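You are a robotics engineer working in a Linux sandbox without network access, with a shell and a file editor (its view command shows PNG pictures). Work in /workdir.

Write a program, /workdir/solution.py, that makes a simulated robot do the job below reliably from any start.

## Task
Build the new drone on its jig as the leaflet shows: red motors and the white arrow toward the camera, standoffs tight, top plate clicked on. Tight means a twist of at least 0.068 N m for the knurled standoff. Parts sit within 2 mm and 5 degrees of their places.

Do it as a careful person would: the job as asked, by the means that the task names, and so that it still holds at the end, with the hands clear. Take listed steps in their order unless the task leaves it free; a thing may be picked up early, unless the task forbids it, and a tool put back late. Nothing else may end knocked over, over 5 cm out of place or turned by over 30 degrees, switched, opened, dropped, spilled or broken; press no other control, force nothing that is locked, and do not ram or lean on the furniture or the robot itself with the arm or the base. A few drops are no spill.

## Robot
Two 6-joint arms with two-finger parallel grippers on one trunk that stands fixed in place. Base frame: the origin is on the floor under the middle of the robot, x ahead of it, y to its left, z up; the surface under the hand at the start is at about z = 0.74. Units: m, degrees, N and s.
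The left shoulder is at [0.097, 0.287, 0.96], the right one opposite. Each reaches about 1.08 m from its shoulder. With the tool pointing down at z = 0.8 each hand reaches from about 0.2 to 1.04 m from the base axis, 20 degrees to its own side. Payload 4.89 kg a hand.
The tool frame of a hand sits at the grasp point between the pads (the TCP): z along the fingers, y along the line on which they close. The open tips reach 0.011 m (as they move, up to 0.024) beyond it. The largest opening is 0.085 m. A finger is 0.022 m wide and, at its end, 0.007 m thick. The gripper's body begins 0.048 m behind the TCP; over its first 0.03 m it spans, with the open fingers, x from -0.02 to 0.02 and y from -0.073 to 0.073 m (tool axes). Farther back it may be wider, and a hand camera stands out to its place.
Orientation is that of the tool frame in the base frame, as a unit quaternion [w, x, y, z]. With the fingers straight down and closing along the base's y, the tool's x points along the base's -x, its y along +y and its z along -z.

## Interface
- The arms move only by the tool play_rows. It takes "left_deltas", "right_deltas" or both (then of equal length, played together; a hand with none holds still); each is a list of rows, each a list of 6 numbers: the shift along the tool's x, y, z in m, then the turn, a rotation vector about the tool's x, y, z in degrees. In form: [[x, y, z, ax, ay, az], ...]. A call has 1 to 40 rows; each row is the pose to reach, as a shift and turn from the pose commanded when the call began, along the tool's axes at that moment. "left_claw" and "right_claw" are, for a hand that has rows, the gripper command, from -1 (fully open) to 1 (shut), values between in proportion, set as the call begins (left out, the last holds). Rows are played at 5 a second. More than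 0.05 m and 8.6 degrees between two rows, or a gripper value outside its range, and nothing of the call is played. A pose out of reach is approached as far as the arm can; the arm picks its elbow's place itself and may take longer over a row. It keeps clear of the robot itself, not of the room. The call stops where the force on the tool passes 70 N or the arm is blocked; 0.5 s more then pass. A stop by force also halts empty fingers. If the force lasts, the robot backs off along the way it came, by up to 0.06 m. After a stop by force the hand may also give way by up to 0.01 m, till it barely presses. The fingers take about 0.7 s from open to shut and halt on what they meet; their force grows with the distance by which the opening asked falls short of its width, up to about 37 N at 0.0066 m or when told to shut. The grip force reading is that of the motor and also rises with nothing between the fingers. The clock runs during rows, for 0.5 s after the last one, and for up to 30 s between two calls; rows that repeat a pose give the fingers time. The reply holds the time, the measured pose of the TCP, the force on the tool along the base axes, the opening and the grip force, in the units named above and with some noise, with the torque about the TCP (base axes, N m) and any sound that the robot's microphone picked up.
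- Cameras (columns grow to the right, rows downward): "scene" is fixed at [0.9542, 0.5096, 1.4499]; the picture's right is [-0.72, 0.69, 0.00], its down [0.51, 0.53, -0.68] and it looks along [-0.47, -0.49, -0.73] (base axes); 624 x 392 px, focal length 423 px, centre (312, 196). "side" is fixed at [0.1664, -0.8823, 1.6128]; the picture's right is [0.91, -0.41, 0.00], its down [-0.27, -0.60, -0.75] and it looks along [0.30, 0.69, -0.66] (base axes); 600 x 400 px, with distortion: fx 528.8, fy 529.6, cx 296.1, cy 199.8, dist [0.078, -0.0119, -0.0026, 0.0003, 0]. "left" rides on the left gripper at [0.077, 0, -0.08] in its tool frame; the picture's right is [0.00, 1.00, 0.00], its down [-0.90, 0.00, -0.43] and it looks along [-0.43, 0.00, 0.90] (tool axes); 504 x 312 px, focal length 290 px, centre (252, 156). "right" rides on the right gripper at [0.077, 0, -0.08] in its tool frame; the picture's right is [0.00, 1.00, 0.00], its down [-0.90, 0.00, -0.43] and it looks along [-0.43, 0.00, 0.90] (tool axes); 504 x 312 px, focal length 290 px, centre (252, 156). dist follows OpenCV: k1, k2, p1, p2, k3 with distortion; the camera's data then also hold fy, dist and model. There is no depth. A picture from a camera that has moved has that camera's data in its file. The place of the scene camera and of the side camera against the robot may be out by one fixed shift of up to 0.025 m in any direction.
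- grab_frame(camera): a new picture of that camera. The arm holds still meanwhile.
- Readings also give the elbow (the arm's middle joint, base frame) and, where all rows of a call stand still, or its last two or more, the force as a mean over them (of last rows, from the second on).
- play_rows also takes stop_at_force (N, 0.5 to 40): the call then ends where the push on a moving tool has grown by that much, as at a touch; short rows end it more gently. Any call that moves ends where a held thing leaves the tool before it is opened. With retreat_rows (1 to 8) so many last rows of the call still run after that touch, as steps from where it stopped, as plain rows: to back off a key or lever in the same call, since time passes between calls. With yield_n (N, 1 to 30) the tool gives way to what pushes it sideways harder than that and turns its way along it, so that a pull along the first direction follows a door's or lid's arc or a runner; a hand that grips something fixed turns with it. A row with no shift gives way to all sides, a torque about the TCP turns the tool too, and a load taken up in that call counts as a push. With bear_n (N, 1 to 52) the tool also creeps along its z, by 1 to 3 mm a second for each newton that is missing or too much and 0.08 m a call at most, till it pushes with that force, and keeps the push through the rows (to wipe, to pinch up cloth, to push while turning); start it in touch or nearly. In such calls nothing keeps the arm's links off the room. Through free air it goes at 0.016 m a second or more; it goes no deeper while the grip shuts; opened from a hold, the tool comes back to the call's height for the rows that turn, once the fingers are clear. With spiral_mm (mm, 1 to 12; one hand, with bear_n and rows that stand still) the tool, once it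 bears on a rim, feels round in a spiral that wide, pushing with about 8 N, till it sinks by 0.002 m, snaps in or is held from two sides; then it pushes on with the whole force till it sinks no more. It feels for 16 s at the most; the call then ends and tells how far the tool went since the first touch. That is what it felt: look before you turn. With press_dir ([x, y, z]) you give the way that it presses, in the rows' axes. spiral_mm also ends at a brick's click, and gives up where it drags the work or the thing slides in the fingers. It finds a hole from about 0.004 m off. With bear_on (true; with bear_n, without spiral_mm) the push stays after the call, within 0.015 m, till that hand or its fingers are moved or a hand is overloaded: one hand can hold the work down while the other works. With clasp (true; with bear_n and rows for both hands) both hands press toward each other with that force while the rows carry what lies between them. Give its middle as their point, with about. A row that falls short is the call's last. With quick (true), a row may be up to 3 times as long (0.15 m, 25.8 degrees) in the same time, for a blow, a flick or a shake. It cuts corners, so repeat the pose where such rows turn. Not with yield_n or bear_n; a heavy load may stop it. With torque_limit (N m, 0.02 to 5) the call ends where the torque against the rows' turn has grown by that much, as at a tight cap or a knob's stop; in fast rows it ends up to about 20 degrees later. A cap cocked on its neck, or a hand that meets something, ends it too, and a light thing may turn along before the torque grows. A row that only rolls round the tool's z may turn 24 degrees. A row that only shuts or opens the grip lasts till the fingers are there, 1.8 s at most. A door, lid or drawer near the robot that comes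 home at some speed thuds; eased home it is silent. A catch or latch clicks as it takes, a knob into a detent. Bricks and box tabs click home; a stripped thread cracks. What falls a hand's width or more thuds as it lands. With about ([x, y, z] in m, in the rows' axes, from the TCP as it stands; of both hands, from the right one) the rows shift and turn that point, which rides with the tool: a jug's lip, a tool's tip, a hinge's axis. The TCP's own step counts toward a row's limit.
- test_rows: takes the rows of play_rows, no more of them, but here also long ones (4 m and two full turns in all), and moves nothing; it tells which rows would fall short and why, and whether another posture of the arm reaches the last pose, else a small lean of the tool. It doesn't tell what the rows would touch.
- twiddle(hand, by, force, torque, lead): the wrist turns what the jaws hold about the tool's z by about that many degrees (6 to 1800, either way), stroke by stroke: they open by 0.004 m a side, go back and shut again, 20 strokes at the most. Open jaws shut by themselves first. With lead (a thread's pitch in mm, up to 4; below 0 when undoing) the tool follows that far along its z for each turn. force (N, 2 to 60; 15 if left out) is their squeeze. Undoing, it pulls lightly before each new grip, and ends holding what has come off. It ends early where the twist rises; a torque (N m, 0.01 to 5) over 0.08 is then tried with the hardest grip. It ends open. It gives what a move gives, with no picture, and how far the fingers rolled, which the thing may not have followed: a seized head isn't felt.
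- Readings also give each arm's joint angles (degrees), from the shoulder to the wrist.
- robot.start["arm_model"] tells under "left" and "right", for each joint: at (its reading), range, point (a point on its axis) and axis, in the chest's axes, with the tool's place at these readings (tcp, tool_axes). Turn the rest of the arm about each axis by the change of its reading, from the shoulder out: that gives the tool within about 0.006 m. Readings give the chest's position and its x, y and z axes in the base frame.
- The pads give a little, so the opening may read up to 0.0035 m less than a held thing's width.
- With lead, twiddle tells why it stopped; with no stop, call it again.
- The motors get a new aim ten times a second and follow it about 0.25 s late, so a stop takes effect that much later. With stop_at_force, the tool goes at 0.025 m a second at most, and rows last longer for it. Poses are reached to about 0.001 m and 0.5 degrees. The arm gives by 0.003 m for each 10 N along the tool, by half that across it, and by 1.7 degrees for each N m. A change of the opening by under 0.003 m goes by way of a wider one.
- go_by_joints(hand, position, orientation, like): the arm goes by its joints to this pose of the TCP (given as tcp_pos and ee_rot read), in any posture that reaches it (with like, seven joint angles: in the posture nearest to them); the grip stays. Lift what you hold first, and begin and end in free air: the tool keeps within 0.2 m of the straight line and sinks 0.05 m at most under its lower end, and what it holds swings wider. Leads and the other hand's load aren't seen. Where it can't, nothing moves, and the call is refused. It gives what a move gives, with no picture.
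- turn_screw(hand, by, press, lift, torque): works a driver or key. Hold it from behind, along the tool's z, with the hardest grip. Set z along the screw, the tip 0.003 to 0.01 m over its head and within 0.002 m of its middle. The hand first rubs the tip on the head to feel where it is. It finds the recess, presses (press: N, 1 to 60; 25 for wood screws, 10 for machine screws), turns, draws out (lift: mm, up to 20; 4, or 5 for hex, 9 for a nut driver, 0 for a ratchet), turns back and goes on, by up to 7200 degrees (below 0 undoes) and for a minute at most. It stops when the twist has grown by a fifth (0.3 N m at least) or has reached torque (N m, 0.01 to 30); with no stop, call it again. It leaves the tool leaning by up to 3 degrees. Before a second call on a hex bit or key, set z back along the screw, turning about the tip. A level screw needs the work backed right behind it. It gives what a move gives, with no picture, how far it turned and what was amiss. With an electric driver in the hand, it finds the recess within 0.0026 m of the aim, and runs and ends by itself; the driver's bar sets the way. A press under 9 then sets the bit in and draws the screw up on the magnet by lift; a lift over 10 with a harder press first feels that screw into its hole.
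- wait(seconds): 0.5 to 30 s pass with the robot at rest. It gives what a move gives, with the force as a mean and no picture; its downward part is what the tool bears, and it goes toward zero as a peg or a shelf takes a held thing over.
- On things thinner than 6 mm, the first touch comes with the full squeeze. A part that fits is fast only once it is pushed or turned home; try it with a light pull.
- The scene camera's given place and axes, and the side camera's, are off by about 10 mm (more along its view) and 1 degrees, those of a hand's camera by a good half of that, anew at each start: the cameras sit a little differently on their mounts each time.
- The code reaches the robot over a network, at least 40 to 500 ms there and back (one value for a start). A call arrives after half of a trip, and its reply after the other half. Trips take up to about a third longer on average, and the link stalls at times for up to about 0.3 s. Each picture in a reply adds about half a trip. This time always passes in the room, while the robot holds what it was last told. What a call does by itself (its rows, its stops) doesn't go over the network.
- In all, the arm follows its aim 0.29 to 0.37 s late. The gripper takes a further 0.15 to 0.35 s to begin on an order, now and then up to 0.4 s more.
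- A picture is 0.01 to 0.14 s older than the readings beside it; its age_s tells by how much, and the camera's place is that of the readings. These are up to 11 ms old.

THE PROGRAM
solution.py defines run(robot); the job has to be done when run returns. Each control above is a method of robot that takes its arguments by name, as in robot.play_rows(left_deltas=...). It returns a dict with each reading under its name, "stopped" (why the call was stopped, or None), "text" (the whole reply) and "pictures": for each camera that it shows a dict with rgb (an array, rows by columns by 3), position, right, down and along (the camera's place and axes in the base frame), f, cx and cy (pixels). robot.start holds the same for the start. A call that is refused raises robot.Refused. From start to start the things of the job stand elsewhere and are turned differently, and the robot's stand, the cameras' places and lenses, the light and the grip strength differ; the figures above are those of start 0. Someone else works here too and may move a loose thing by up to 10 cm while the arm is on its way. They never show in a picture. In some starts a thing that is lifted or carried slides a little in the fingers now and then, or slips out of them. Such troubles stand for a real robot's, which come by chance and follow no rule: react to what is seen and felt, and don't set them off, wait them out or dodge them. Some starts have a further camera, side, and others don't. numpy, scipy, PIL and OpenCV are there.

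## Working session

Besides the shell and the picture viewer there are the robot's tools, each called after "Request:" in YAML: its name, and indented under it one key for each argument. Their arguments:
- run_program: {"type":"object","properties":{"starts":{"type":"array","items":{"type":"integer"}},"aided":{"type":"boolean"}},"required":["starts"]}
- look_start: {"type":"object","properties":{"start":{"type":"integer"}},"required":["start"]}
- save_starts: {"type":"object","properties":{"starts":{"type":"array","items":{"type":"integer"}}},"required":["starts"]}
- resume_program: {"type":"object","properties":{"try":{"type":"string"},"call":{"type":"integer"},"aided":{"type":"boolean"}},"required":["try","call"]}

Start 0 reads:
time: 0.0
left_tcp_pos: [0.5024, 0.4045, 1.0441]
left_ee_rot: [0.0, 0.0, 1.0, 0.0]
left_ft_force: [-0.4, 0.0, -1.0]
left_moment: [0.02, -0.01, 0.03]
left_width: 0.0855
left_gripper_force: 0.1
left_joint angles: [-15.6, -7.9, 0.0, 111.9, 104.0, 90.0, -15.6]
left_elbow: [0.0057, 0.396, 1.3803]
right_tcp_pos: [0.595, -0.0428, 0.9907]
right_ee_rot: [0.0, 0.0, 1.0, 0.0]
right_ft_force: [0.2, -0.5, -0.5]
right_moment: [0.02, 0.02, 0.05]
right_width: 0.0852
right_gripper_force: 0.0
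right_joint angles: [23.4, 23.2, 0.0, 84.4, 107.6, 90.0, 23.4]
right_elbow: [0.2113, -0.348, 1.3522]
chest position: [-0.0, -0.0001, 0.9599]
chest axes: [[1.0, 0.0, 0.0], [0.0, 1.0, 0.0], [0.0, 0.0, 1.0]]
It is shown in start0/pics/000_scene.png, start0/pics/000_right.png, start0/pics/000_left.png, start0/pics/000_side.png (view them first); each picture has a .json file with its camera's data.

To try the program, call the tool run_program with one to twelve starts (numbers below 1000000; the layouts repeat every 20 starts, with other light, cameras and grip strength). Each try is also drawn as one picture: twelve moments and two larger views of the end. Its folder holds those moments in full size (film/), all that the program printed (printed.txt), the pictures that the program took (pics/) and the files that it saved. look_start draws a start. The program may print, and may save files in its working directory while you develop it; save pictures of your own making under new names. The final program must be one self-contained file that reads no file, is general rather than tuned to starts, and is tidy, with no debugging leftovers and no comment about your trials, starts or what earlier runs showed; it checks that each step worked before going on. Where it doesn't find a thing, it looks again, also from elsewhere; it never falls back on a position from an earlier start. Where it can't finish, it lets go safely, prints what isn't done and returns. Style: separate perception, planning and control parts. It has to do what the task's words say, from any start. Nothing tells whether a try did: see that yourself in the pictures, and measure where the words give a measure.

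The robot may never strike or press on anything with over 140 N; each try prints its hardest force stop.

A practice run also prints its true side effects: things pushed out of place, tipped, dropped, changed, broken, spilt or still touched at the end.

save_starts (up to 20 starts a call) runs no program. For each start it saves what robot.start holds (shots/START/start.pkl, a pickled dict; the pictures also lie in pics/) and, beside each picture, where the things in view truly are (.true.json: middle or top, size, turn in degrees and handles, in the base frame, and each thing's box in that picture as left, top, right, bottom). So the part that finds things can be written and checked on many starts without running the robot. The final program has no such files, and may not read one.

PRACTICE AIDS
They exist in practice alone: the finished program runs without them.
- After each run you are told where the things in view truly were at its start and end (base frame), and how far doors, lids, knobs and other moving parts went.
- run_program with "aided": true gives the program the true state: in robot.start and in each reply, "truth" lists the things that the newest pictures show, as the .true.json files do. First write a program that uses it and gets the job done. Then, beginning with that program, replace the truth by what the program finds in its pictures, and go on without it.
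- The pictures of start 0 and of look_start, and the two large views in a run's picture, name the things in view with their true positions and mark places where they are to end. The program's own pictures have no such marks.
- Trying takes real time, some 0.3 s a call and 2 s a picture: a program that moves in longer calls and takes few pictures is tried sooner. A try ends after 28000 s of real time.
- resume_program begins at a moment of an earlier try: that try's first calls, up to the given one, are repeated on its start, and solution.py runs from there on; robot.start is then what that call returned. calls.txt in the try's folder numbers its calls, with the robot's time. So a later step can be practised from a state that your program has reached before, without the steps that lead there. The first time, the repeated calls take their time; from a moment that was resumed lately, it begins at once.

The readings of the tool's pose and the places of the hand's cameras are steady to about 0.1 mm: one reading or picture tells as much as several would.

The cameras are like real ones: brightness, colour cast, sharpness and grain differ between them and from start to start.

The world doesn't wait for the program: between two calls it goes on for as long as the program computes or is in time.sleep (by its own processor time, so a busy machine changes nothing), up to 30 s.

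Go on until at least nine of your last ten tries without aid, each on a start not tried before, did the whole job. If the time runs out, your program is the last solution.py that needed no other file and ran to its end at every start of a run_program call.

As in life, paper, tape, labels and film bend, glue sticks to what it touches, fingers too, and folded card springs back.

```bash
cd /workdir; ls -laR . | head -50; for f in start0/pics/*.json; do echo $f; cat $f; echo; done; nproc; free -g; python3 -V
```

```text
.:
total 16
drwxr-xr-x  4 agent agent 4096 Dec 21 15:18 .
drwxr-xr-x 22 root  root  4096 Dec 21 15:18 ..
drwxr-xr-x  2 agent agent 4096 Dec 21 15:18 pics
drwxr-xr-x  3 agent agent 4096 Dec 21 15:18 start0

./pics:
total 8
drwxr-xr-x 2 agent agent 4096 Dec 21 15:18 .
drwxr-xr-x 4 agent agent 4096 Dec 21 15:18 ..

./start0:
total 12
drwxr-xr-x 3 agent agent 4096 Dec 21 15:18 .
drwxr-xr-x 4 agent agent 4096 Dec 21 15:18 ..
drwxr-xr-x 2 agent agent 4096 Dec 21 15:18 pics

./start0/pics:
total 1160
drwxr-xr-x 2 agent agent   4096 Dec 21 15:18 .
drwxr-xr-x 3 agent agent   4096 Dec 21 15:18 ..
-rw-r--r-- 1 agent agent    192 Jan  1  1970 000_left.json
-rw-r--r-- 1 agent agent 226597 Jan  1  1970 000_left.png
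-rw-r--r-- 1 agent agent    193 Jan  1  1970 000_right.json
-rw-r--r-- 1 agent agent 210244 Jan  1  1970 000_right.png
-rw-r--r-- 1 agent agent    197 Jan  1  1970 000_scene.json
-rw-r--r-- 1 agent agent 385015 Jan  1  1970 000_scene.png
-rw-r--r-- 1 agent agent    275 Jan  1  1970 000_side.json
-rw-r--r-- 1 agent agent 331868 Jan  1  1970 000_side.png
start0/pics/000_left.json
{"position": [0.425, 0.4034, 1.1252], "right": [-0.0016, 1.0, 0.0021], "down": [0.9023, 0.0005, 0.431], "along": [0.431, 0.0026, -0.9023], "f": 289.5, "cx": 252.0, "cy": 156.0, "age_s": 0.046}
start0/pics/000_right.json
{"position": [0.5187, -0.0422, 1.0698], "right": [-0.0011, 1.0, 0.0022], "down": [0.9023, 0.0, 0.4311], "along": [0.4311, 0.0024, -0.9023], "f": 289.5, "cx": 252.0, "cy": 156.0, "age_s": 0.028}
start0/pics/000_scene.json
{"position": [0.9542, 0.5096, 1.4499], "right": [-0.724, 0.6898, 0.0], "down": [0.5057, 0.5308, -0.6801], "along": [-0.4691, -0.4924, -0.7332], "f": 422.7, "cx": 312.0, "cy": 196.0, "age_s": 0.071}
start0/pics/000_side.json
{"position": [0.1664, -0.8823, 1.6128], "right": [0.9138, -0.4061, 0.0], "down": [-0.2682, -0.6034, -0.751], "along": [0.305, 0.6862, -0.6603], "f": 528.8, "cx": 296.1, "cy": 199.8, "fy": 529.6, "dist": [0.078, -0.0119, -0.0026, 0.0003, 0], "model": "radial", "age_s": 0.062}
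2
               total        used        free      shared  buff/cache   available
Mem:               3           0           3           0           0           3
Swap:              0           0           0
Python 3.13.15
```

View /workdir/start0/pics/000_scene.png

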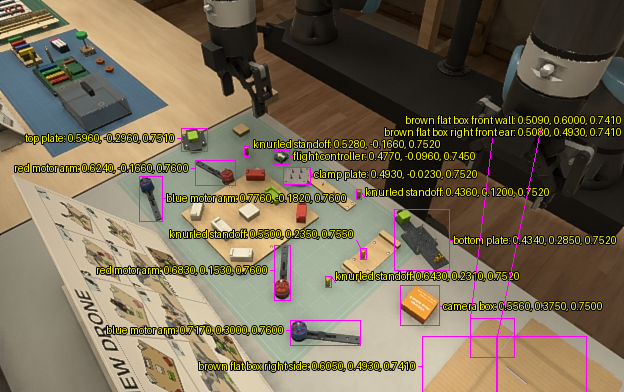

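View /workdir/start0/pics/000_right.png

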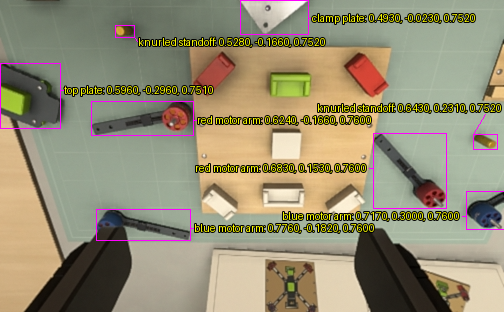

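View /workdir/start0/pics/000_left.png

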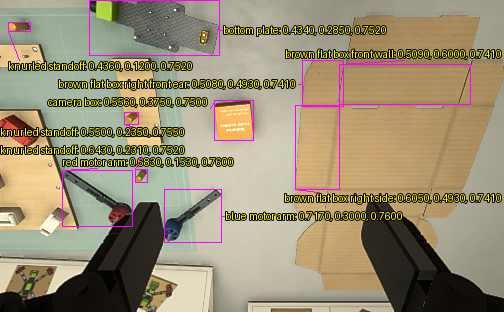

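View /workdir/start0/pics/000_side.png

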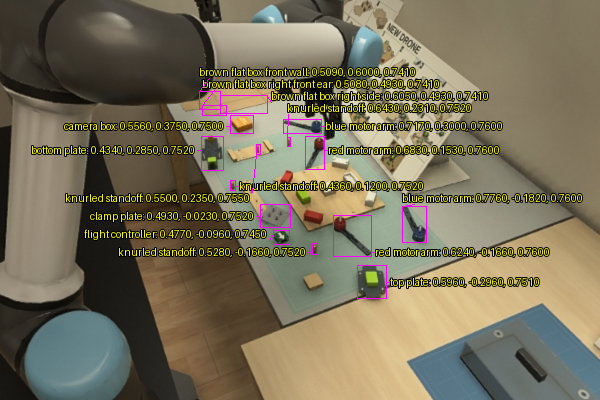

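Request:
save_starts:
  starts: [0,1,2,3,4,5,6,7,8,9,10,11,12,13,14,15,16,17,18,19]

```text
shots/0: start.pkl, pics/000_scene.true.json, pics/000_right.true.json, pics/000_left.true.json, pics/000_side.true.json
shots/1: start.pkl, pics/000_scene.true.json, pics/000_right.true.json, pics/000_left.true.json, pics/000_side.true.json
shots/2: start.pkl, pics/000_scene.true.json, pics/000_right.true.json, pics/000_left.true.json, pics/000_side.true.json
shots/3: start.pkl, pics/000_scene.true.json, pics/000_right.true.json, pics/000_left.true.json, pics/000_side.true.json
shots/4: start.pkl, pics/000_scene.true.json, pics/000_right.true.json, pics/000_left.true.json, pics/000_side.true.json
shots/5: start.pkl, pics/000_scene.true.json, pics/000_right.true.json, pics/000_left.true.json, pics/000_side.true.json
shots/6: start.pkl, pics/000_scene.true.json, pics/000_right.true.json, pics/000_left.true.json, pics/000_side.true.json
shots/7: start.pkl, pics/000_scene.true.json, pics/000_right.true.json, pics/000_left.true.json, pics/000_side.true.json
shots/8: start.pkl, pics/000_scene.true.json, pics/000_right.true.json, pics/000_left.true.json, pics/000_side.true.json
shots/9: start.pkl, pics/000_scene.true.json, pics/000_right.true.json, pics/000_left.true.json, pics/000_side.true.json
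shots/10: start.pkl, pics/000_scene.true.json, pics/000_right.true.json, pics/000_left.true.json, pics/000_side.true.json
shots/11: start.pkl, pics/000_scene.true.json, pics/000_right.true.json, pics/000_left.true.json, pics/000_side.true.json
shots/12: start.pkl, pics/000_scene.true.json, pics/000_right.true.json, pics/000_left.true.json, pics/000_side.true.json
shots/13: start.pkl, pics/000_scene.true.json, pics/000_right.true.json, pics/000_left.true.json, pics/000_side.true.json
shots/14: start.pkl, pics/000_scene.true.json, pics/000_right.true.json, pics/000_left.true.json, pics/000_side.true.json
shots/15: start.pkl, pics/000_scene.true.json, pics/000_right.true.json, pics/000_left.true.json, pics/000_side.true.json
shots/16: start.pkl, pics/000_scene.true.json, pics/000_right.true.json, pics/000_left.true.json, pics/000_side.true.json
shots/17: start.pkl, pics/000_scene.true.json, pics/000_right.true.json, pics/000_left.true.json, pics/000_side.true.json
shots/18: start.pkl, pics/000_scene.true.json, pics/000_right.true.json, pics/000_left.true.json, pics/000_side.true.json
shots/19: start.pkl, pics/000_scene.true.json, pics/000_right.true.json, pics/000_left.true.json, pics/000_side.true.json
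```

```bash
cd /workdir; ls -R shots/0; for c in scene right left side; do echo $c; cat shots/0/pics/000_$c.true.json; echo; done; python3 -c "
import pickle
s=pickle.load(open('shots/0/start.pkl','rb'))
for k,v in s.items():
    if k=='pictures':
        for c,p in v.items(): print(c,{a:(b.shape if a=='rgb' else b) for a,b in p.items()})
    else: print(k,repr(v))
"; pip list 2>/dev/null
```

```text
shots/0:
pics
start.pkl

shots/0/pics:
000_left.json
000_left.png
000_left.true.json
000_right.json
000_right.png
000_right.true.json
000_scene.json
000_scene.png
000_scene.true.json
000_side.json
000_side.png
000_side.true.json
scene
{"time_s": 0.0, "things": [{"name": "bottom plate", "centre": [0.434, 0.285, 0.752], "size": [0.056, 0.145, 0.024], "yaw": -16.0, "tilt": 0, "foot_top_z": [0.74, 0.764], "box": [394, 209, 449, 270]}, {"name": "red motor arm", "centre": [0.624, -0.166, 0.76], "size": [0.118, 0.029, 0.04], "yaw": 101.0, "tilt": 0, "foot_top_z": [0.74, 0.78], "box": [195, 160, 235, 185]}, {"name": "red motor arm", "centre": [0.683, 0.153, 0.76], "size": [0.118, 0.029, 0.04], "yaw": 46.0, "tilt": 0, "foot_top_z": [0.74, 0.78], "box": [274, 245, 290, 300]}, {"name": "blue motor arm", "centre": [0.717, 0.3, 0.76], "size": [0.118, 0.029, 0.04], "yaw": -50.0, "tilt": 0, "foot_top_z": [0.74, 0.78], "box": [290, 320, 360, 345]}, {"name": "blue motor arm", "centre": [0.776, -0.182, 0.76], "size": [0.118, 0.029, 0.04], "yaw": -106.0, "tilt": 0, "foot_top_z": [0.74, 0.78], "box": [139, 176, 162, 221]}, {"name": "clamp plate", "centre": [0.493, -0.023, 0.752], "size": [0.056, 0.056, 0.015], "yaw": -142.0, "tilt": 8, "foot_top_z": [0.74, 0.763], "box": [283, 167, 310, 184]}, {"name": "flight controller", "centre": [0.477, -0.096, 0.745], "size": [0.028, 0.028, 0.011], "yaw":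 7.0, "tilt": 0, "foot_top_z": [0.74, 0.751], "box": [273, 150, 289, 164]}, {"name": "knurled standoff", "centre": [0.528, -0.166, 0.752], "size": [0.01, 0.01, 0.024], "yaw": 45.0, "tilt": 0, "foot_top_z": [0.74, 0.764], "box": [244, 146, 249, 156]}, {"name": "knurled standoff", "centre": [0.436, 0.12, 0.752], "size": [0.01, 0.01, 0.024], "yaw": 5.0, "tilt": 0, "foot_top_z": [0.74, 0.764], "box": [356, 189, 361, 199]}, {"name": "knurled standoff", "centre": [0.55, 0.235, 0.755], "size": [0.01, 0.01, 0.024], "yaw": 108.0, "tilt": 0, "foot_top_z": [0.743, 0.767], "box": [360, 248, 366, 259]}, {"name": "knurled standoff", "centre": [0.643, 0.231, 0.752], "size": [0.01, 0.01, 0.024], "yaw": -34.0, "tilt": 0, "foot_top_z": [0.74, 0.764], "box": [325, 276, 331, 287]}, {"name": "top plate", "centre": [0.596, -0.296, 0.751], "size": [0.057, 0.086, 0.023], "yaw": -24.0, "tilt": 0, "foot_top_z": [0.74, 0.763], "box": [181, 128, 207, 151]}, {"name": "camera box", "centre": [0.556, 0.375, 0.75], "size": [0.048, 0.048, 0.02], "yaw": -85.0, "tilt": 0, "foot_top_z": [0.74, 0.76], "box": [400, 285, 439, 325]}, {"name": "brown flat box right front ear", "centre": [0.508, 0.493, 0.741], "handles": [[0.486, 0.498, 0.741]], "moves": "turns", "axis": [0.0, 1.0, 0.0], "pivot": [0.538, 0.493, 0.741], "now": -0.0, "shut_open": [90.0, 0.0], "box": [470, 318, 514, 357]}, {"name": "brown flat box right side", "centre": [0.605, 0.493, 0.741], "moves": "turns", "axis": [-1.0, 0.0, 0.0], "pivot": [0.605, 0.519, 0.741], "now": -0.0, "shut_open": [90.0, 0.0], "box": [422, 336, 496, 392]}, {"name": "brown flat box front wall", "centre": [0.509, 0.6, 0.741], "moves": "turns", "axis": [0.0, 1.0, 0.0], "pivot": [0.535, 0.6, 0.741], "now": -0.0, "shut_open": [90.0, 0.0], "box": [497, 336, 586, 392]}]}
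right
{"time_s": 0.0, "things": [{"name": "bottom plate", "centre": [0.434, 0.285, 0.752], "size": [0.056, 0.145, 0.024], "yaw": -16.0, "tilt": 0, "foot_top_z": [0.74, 0.764]}, {"name": "red motor arm", "centre": [0.624, -0.166, 0.76], "size": [0.118, 0.029, 0.04], "yaw": 101.0, "tilt": 0, "foot_top_z": [0.74, 0.78], "box": [91, 101, 193, 135]}, {"name": "red motor arm", "centre": [0.683, 0.153, 0.76], "size": [0.118, 0.029, 0.04], "yaw": 46.0, "tilt": 0, "foot_top_z": [0.74, 0.78], "box": [373, 133, 446, 208]}, {"name": "blue motor arm", "centre": [0.717, 0.3, 0.76], "size": [0.118, 0.029, 0.04], "yaw": -50.0, "tilt": 0, "foot_top_z": [0.74, 0.78], "box": [466, 191, 504, 229]}, {"name": "blue motor arm", "centre": [0.776, -0.182, 0.76], "size": [0.118, 0.029, 0.04], "yaw": -106.0, "tilt": 0, "foot_top_z": [0.74, 0.78], "box": [96, 209, 190, 240]}, {"name": "clamp plate", "centre": [0.493, -0.023, 0.752], "size": [0.056, 0.056, 0.015], "yaw": -142.0, "tilt": 8, "foot_top_z": [0.74, 0.763], "box": [240, 0, 308, 34]}, {"name": "flight controller", "centre": [0.477, -0.096, 0.745], "size": [0.028, 0.028, 0.011], "yaw": 7.0, "tilt": 0, "foot_top_z": [0.74, 0.751]}, {"name": "knurled standoff", "centre": [0.528, -0.166, 0.752], "size": [0.01, 0.01, 0.024], "yaw": 45.0, "tilt": 0, "foot_top_z": [0.74, 0.764], "box": [115, 25, 134, 37]}, {"name": "knurled standoff", "centre": [0.436, 0.12, 0.752], "size": [0.01, 0.01, 0.024], "yaw": 5.0, "tilt": 0, "foot_top_z": [0.74, 0.764]}, {"name": "knurled standoff", "centre": [0.55, 0.235, 0.755], "size": [0.01, 0.01, 0.024], "yaw": 108.0, "tilt": 0, "foot_top_z": [0.743, 0.767]}, {"name": "knurled standoff", "centre": [0.643, 0.231, 0.752], "size": [0.01, 0.01, 0.024], "yaw": -34.0, "tilt": 0, "foot_top_z": [0.74, 0.764], "box": [473, 134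, 497, 149]}, {"name": "top plate", "centre": [0.596, -0.296, 0.751], "size": [0.057, 0.086, 0.023], "yaw": -24.0, "tilt": 0, "foot_top_z": [0.74, 0.763], "box": [0, 63, 60, 128]}, {"name": "camera box", "centre": [0.556, 0.375, 0.75], "size": [0.048, 0.048, 0.02], "yaw": -85.0, "tilt": 0, "foot_top_z": [0.74, 0.76]}, {"name": "brown flat box right front ear", "centre": [0.508, 0.493, 0.741], "handles": [[0.486, 0.498, 0.741]], "moves": "turns", "axis": [0.0, 1.0, 0.0], "pivot": [0.538, 0.493, 0.741], "now": -0.0, "shut_open": [90.0, 0.0]}, {"name": "brown flat box right side", "centre": [0.605, 0.493, 0.741], "moves": "turns", "axis": [-1.0, 0.0, 0.0], "pivot": [0.605, 0.519, 0.741], "now": -0.0, "shut_open": [90.0, 0.0]}, {"name": "brown flat box front wall", "centre": [0.509, 0.6, 0.741], "moves": "turns", "axis": [0.0, 1.0, 0.0], "pivot": [0.535, 0.6, 0.741], "now": -0.0, "shut_open": [90.0, 0.0]}]}
left
{"time_s": 0.0, "things": [{"name": "bottom plate", "centre": [0.434, 0.285, 0.752], "size": [0.056, 0.145, 0.024], "yaw": -16.0, "tilt": 0, "foot_top_z": [0.74, 0.764], "box": [89, 0, 219, 55]}, {"name": "red motor arm", "centre": [0.624, -0.166, 0.76], "size": [0.118, 0.029, 0.04], "yaw": 101.0, "tilt": 0, "foot_top_z": [0.74, 0.78]}, {"name": "red motor arm", "centre": [0.683, 0.153, 0.76], "size": [0.118, 0.029, 0.04], "yaw": 46.0, "tilt": 0, "foot_top_z": [0.74, 0.78], "box": [62, 170, 132, 226]}, {"name": "blue motor arm", "centre": [0.717, 0.3, 0.76], "size": [0.118, 0.029, 0.04], "yaw": -50.0, "tilt": 0, "foot_top_z": [0.74, 0.78], "box": [164, 189, 221, 242]}, {"name": "blue motor arm", "centre": [0.776, -0.182, 0.76], "size": [0.118, 0.029, 0.04], "yaw": -106.0, "tilt": 0, "foot_top_z": [0.74, 0.78]}, {"name": "clamp plate", "centre": [0.493, -0.023, 0.752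], "size": [0.056, 0.056, 0.015], "yaw": -142.0, "tilt": 8, "foot_top_z": [0.74, 0.763]}, {"name": "flight controller", "centre": [0.477, -0.096, 0.745], "size": [0.028, 0.028, 0.011], "yaw": 7.0, "tilt": 0, "foot_top_z": [0.74, 0.751]}, {"name": "knurled standoff", "centre": [0.528, -0.166, 0.752], "size": [0.01, 0.01, 0.024], "yaw": 45.0, "tilt": 0, "foot_top_z": [0.74, 0.764]}, {"name": "knurled standoff", "centre": [0.436, 0.12, 0.752], "size": [0.01, 0.01, 0.024], "yaw": 5.0, "tilt": 0, "foot_top_z": [0.74, 0.764], "box": [8, 22, 30, 31]}, {"name": "knurled standoff", "centre": [0.55, 0.235, 0.755], "size": [0.01, 0.01, 0.024], "yaw": 108.0, "tilt": 0, "foot_top_z": [0.743, 0.767], "box": [124, 112, 138, 124]}, {"name": "knurled standoff", "centre": [0.643, 0.231, 0.752], "size": [0.01, 0.01, 0.024], "yaw": -34.0, "tilt": 0, "foot_top_z": [0.74, 0.764], "box": [135, 169, 147, 182]}, {"name": "top plate", "centre": [0.596, -0.296, 0.751], "size": [0.057, 0.086, 0.023], "yaw": -24.0, "tilt": 0, "foot_top_z": [0.74, 0.763]}, {"name": "camera box", "centre": [0.556, 0.375, 0.75], "size": [0.048, 0.048, 0.02], "yaw": -85.0, "tilt": 0, "foot_top_z": [0.74, 0.76], "box": [214, 100, 253, 140]}, {"name": "brown flat box right front ear", "centre": [0.508, 0.493, 0.741], "handles": [[0.486, 0.498, 0.741]], "moves": "turns", "axis": [0.0, 1.0, 0.0], "pivot": [0.538, 0.493, 0.741], "now": -0.0, "shut_open": [90.0, 0.0], "box": [302, 60, 343, 106]}, {"name": "brown flat box right side", "centre": [0.605, 0.493, 0.741], "moves": "turns", "axis": [-1.0, 0.0, 0.0], "pivot": [0.605, 0.519, 0.741], "now": -0.0, "shut_open": [90.0, 0.0], "box": [295, 105, 339, 189]}, {"name": "brown flat box front wall", "centre": [0.509, 0.6, 0.741], "moves": "turns", "axis": [0.0, 1.0, 0.0], "pivot":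 [0.535, 0.6, 0.741], "now": -0.0, "shut_open": [90.0, 0.0], "box": [339, 64, 470, 104]}]}
side
{"time_s": 0.0, "things": [{"name": "bottom plate", "centre": [0.434, 0.285, 0.752], "size": [0.056, 0.145, 0.024], "yaw": -16.0, "tilt": 0, "foot_top_z": [0.74, 0.764], "box": [201, 136, 223, 170]}, {"name": "red motor arm", "centre": [0.624, -0.166, 0.76], "size": [0.118, 0.029, 0.04], "yaw": 101.0, "tilt": 0, "foot_top_z": [0.74, 0.78], "box": [333, 215, 371, 256]}, {"name": "red motor arm", "centre": [0.683, 0.153, 0.76], "size": [0.118, 0.029, 0.04], "yaw": 46.0, "tilt": 0, "foot_top_z": [0.74, 0.78], "box": [305, 136, 324, 169]}, {"name": "blue motor arm", "centre": [0.717, 0.3, 0.76], "size": [0.118, 0.029, 0.04], "yaw": -50.0, "tilt": 0, "foot_top_z": [0.74, 0.78], "box": [283, 119, 321, 133]}, {"name": "blue motor arm", "centre": [0.776, -0.182, 0.76], "size": [0.118, 0.029, 0.04], "yaw": -106.0, "tilt": 0, "foot_top_z": [0.74, 0.78], "box": [402, 206, 426, 242]}, {"name": "clamp plate", "centre": [0.493, -0.023, 0.752], "size": [0.056, 0.056, 0.015], "yaw": -142.0, "tilt": 8, "foot_top_z": [0.74, 0.763], "box": [260, 204, 290, 227]}, {"name": "flight controller", "centre": [0.477, -0.096, 0.745], "size": [0.028, 0.028, 0.011], "yaw": 7.0, "tilt": 0, "foot_top_z": [0.74, 0.751], "box": [273, 230, 289, 244]}, {"name": "knurled standoff", "centre": [0.528, -0.166, 0.752], "size": [0.01, 0.01, 0.024], "yaw": 45.0, "tilt": 0, "foot_top_z": [0.74, 0.764], "box": [312, 243, 317, 254]}, {"name": "knurled standoff", "centre": [0.436, 0.12, 0.752], "size": [0.01, 0.01, 0.024], "yaw": 5.0, "tilt": 0, "foot_top_z": [0.74, 0.764], "box": [230, 180, 235, 190]}, {"name": "knurled standoff", "centre": [0.55, 0.235, 0.755], "size": [0.01, 0.01, 0.024], "yaw": 108.0, "tilt": 0, "foot_top_z":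 [0.743, 0.767], "box": [256, 144, 260, 154]}, {"name": "knurled standoff", "centre": [0.643, 0.231, 0.752], "size": [0.01, 0.01, 0.024], "yaw": -34.0, "tilt": 0, "foot_top_z": [0.74, 0.764], "box": [287, 137, 290, 146]}, {"name": "top plate", "centre": [0.596, -0.296, 0.751], "size": [0.057, 0.086, 0.023], "yaw": -24.0, "tilt": 0, "foot_top_z": [0.74, 0.763], "box": [357, 265, 386, 298]}, {"name": "camera box", "centre": [0.556, 0.375, 0.75], "size": [0.048, 0.048, 0.02], "yaw": -85.0, "tilt": 0, "foot_top_z": [0.74, 0.76], "box": [230, 115, 253, 133]}, {"name": "brown flat box right front ear", "centre": [0.508, 0.493, 0.741], "handles": [[0.486, 0.498, 0.741]], "moves": "turns", "axis": [0.0, 1.0, 0.0], "pivot": [0.538, 0.493, 0.741], "now": -0.0, "shut_open": [90.0, 0.0], "box": [202, 105, 226, 115]}, {"name": "brown flat box right side", "centre": [0.605, 0.493, 0.741], "moves": "turns", "axis": [-1.0, 0.0, 0.0], "pivot": [0.605, 0.519, 0.741], "now": -0.0, "shut_open": [90.0, 0.0], "box": [220, 95, 267, 113]}, {"name": "brown flat box front wall", "centre": [0.509, 0.6, 0.741], "moves": "turns", "axis": [0.0, 1.0, 0.0], "pivot": [0.535, 0.6, 0.741], "now": -0.0, "shut_open": [90.0, 0.0], "box": [199, 91, 220, 109]}]}
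stopped None
text 'time: 0.0\nleft_tcp_pos: [0.5024, 0.4045, 1.0441]\nleft_ee_rot: [0.0, 0.0, 1.0, 0.0]\nleft_ft_force: [-0.4, 0.0, -1.0]\nleft_moment: [0.02, -0.01, 0.03]\nleft_width: 0.0855\nleft_gripper_force: 0.1\nleft_joint angles: [-15.6, -7.9, 0.0, 111.9, 104.0, 90.0, -15.6]\nleft_elbow: [0.0057, 0.396, 1.3803]\nright_tcp_pos: [0.595, -0.0428, 0.9907]\nright_ee_rot: [0.0, 0.0, 1.0, 0.0]\nright_ft_force: [0.2, -0.5, -0.5]\nright_moment: [0.02, 0.02, 0.05]\nright_width: 0.0852\nright_gripper_force: 0.0\nright_joint angles: [23.4, 23.2, 0.0, 84.4, 107.6, 90.0, 23.4]\nright_elbow: [0.2113, -0.348, 1.3522]\nchest position: [-0.0, -0.0001, 0.9599]\nchest axes: [[1.0, 0.0, 0.0], [0.0, 1.0, 0.0], [0.0, 0.0, 1.0]]'
time 0.0
left_tcp_pos [0.5024, 0.4045, 1.0441]
left_ee_rot [0.0, 0.0, 1.0, 0.0]
left_ft_force [-0.4, 0.0, -1.0]
left_moment [0.02, -0.01, 0.03]
left_width 0.0855
left_gripper_force 0.1
left_joint angles [-15.6, -7.9, 0.0, 111.9, 104.0, 90.0, -15.6]
left_elbow [0.0057, 0.396, 1.3803]
right_tcp_pos [0.595, -0.0428, 0.9907]
right_ee_rot [0.0, 0.0, 1.0, 0.0]
right_ft_force [0.2, -0.5, -0.5]
right_moment [0.02, 0.02, 0.05]
right_width 0.0852
right_gripper_force 0.0
right_joint angles [23.4, 23.2, 0.0, 84.4, 107.6, 90.0, 23.4]
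right_elbow [0.2113, -0.348, 1.3522]
chest position [-0.0, -0.0001, 0.9599]
chest axes [[1.0, 0.0, 0.0], [0.0, 1.0, 0.0], [0.0, 0.0, 1.0]]
scene {'position': array([0.9542, 0.5096, 1.4499]), 'right': array([-0.724 ,  0.6898,  0.    ]), 'down': array([ 0.5057,  0.5308, -0.6801]), 'along': array([-0.4691, -0.4924, -0.7332]), 'f': 422.7, 'cx': 312.0, 'cy': 196.0, 'age_s': 0.071, 'rgb': (392, 624, 3)}
right {'position': array([ 0.5187, -0.0422,  1.0698]), 'right': array([-0.0011,  1.    ,  0.0022]), 'down': array([0.9023, 0.    , 0.4311]), 'along': array([ 0.4311,  0.0024, -0.9023]), 'f': 289.5, 'cx': 252.0, 'cy': 156.0, 'age_s': 0.028, 'rgb': (312, 504, 3)}
left {'position': array([0.425 , 0.4034, 1.1252]), 'right': array([-0.0016,  1.    ,  0.0021]), 'down': array([9.023e-01, 5.000e-04, 4.310e-01]), 'along': array([ 0.431 ,  0.0026, -0.9023]), 'f': 289.5, 'cx': 252.0, 'cy': 156.0, 'age_s': 0.046, 'rgb': (312, 504, 3)}
side {'position': array([ 0.1664, -0.8823,  1.6128]), 'right': array([ 0.9138, -0.4061,  0.    ]), 'down': array([-0.2682, -0.6034, -0.751 ]), 'along': array([ 0.305 ,  0.6862, -0.6603]), 'f': 528.8, 'cx': 296.1, 'cy': 199.8, 'fy': 529.6, 'dist': array([ 0.078 , -0.0119, -0.0026,  0.0003,  0.    ]), 'model': 'radial', 'age_s': 0.062, 'rgb': (400, 600, 3)}
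arm_model {'left': {'at': [-15.61, -7.91, 0.0, 111.87, 103.96, 90.0, -15.61], 'range': [[-170.0, 170.0], [-95.0, 112.0], [0.0, 0.0], [2.0, 164.0], [-66.0, 273.0], [-170.0, 170.0], [-175.0, 175.0]], 'point': [[0.06, 0.42, 0.0], [0.0971, 0.2871, 0.0], [0.0971, 0.2871, 0.0], [0.0056, 0.3975, 0.421], [0.372, 0.4999, 0.3264], [0.4061, 0.3776, 0.3264], [0.5024, 0.4045, 0.2264]], 'axis': [[0.0, 0.0, -1.0], [-0.2691, 0.9631, 0.0], [0.0, 0.0, 0.0], [-0.2691, 0.9631, 0.0], [0.2691, -0.9631, 0.0], [0.9631, 0.2691, 0.0001], [-0.0001, 0.0, 1.0]], 'slides': [False, False, False, False, False, False, False], 'tcp': [0.5025, 0.4045, 0.0844], 'tool_axes': [[-1.0, -0.0001, -0.0001], [-0.0001, 1.0, 0.0], [0.0001, 0.0, -1.0]]}, 'right': {'at': [23.37, 23.16, 0.0, 84.41, 107.57, 90.0, 23.37], 'range': [[-170.0, 170.0], [-95.0, 112.0], [0.0, 0.0], [2.0, 164.0], [-66.0, 273.0], [-170.0, 170.0], [-175.0, 175.0]], 'point': [[0.06, -0.42, 0.0], [0.0053, -0.2933, 0.0], [0.0053, -0.2933, 0.0], [0.2107, -0.3473, 0.3907], [0.5537, -0.199, 0.2724], [0.5033, -0.0824, 0.2724], [0.5951, -0.0428, 0.1724]], 'axis': [[0.0, 0.0, 1.0], [-0.3967, 0.918, 0.0], [0.0, 0.0, 0.0], [-0.3967, 0.918, 0.0], [0.3967, -0.918, 0.0], [-0.918, -0.3967, 0.0], [-0.0001, 0.0, -1.0]], 'slides': [False, False, False, False, False, False, False], 'tcp': [0.5951, -0.0428, 0.0303], 'tool_axes': [[-1.0, 0.0, 0.0001], [0.0, 1.0, 0.0], [-0.0001, 0.0, -1.0]]}}
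```

```bash
cd /workdir; mkdir -p v; python3 -c "
import pickle, numpy as np, cv2
for cam in ['scene','side','right','left']:
    ims=[]
    for i in range(20):
        s=pickle.load(open(f'shots/{i}/start.pkl','rb'))
        p=s['pictures'].get(cam)
        if p is None: 
            continue
        im=p['rgb'][:,:,::-1].copy(); cv2.putText(im,str(i),(5,25),0,0.9,(0,255,255),2)
        ims.append(im)
    print(cam,len(ims),set(i.shape for i in ims))
    for k in range(0,len(ims),9):
        g=ims[k:k+9]
        while len(g)<9: g.append(np.zeros_like(ims[0]))
        cv2.imwrite(f'v/{cam}{k//9}.png',np.vstack([np.hstack(g[r*3:r*3+3]) for r in range(3)]))
s=pickle.load(open('shots/0/start.pkl','rb'))
cv2.imwrite('v/a.png',cv2.resize(s['pictures']['scene']['rgb'][:,:,::-1],None,fx=3,fy=3,interpolation=cv2.INTER_CUBIC))
"; python3 -c "import scipy,cv2,numpy,PIL;print(scipy.__version__,cv2.__version__,numpy.__version__,PIL.__version__)"; python3 -c "import torch" ; python3 -c "import matplotlib"; python3 -c "import sklearn"; which gcc g++ cc
```

```text
scene 20 {(392, 624, 3)}
side 20 {(400, 600, 3)}
right 20 {(312, 504, 3)}
left 20 {(312, 504, 3)}
1.16.1 4.12.0 2.3.5 12.3.0Traceback (most recent call last):
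  File "<string>", line 1, in <module>
    import torch
ModuleNotFoundError: No module named 'torch'
Traceback (most recent call last):
  File "<string>", line 1, in <module>
    import matplotlib
ModuleNotFoundError: No module named 'matplotlib'
Traceback (most recent call last):
  File "<string>", line 1, in <module>
    import sklearn
ModuleNotFoundError: No module named 'sklearn'
which: no gcc in (/usr/local/sbin:/usr/local/bin:/usr/sbin:/usr/bin:/sbin:/bin)
which: no g++ in (/usr/local/sbin:/usr/local/bin:/usr/sbin:/usr/bin:/sbin:/bin)
which: no cc in (/usr/local/sbin:/usr/local/bin:/usr/sbin:/usr/bin:/sbin:/bin)
```

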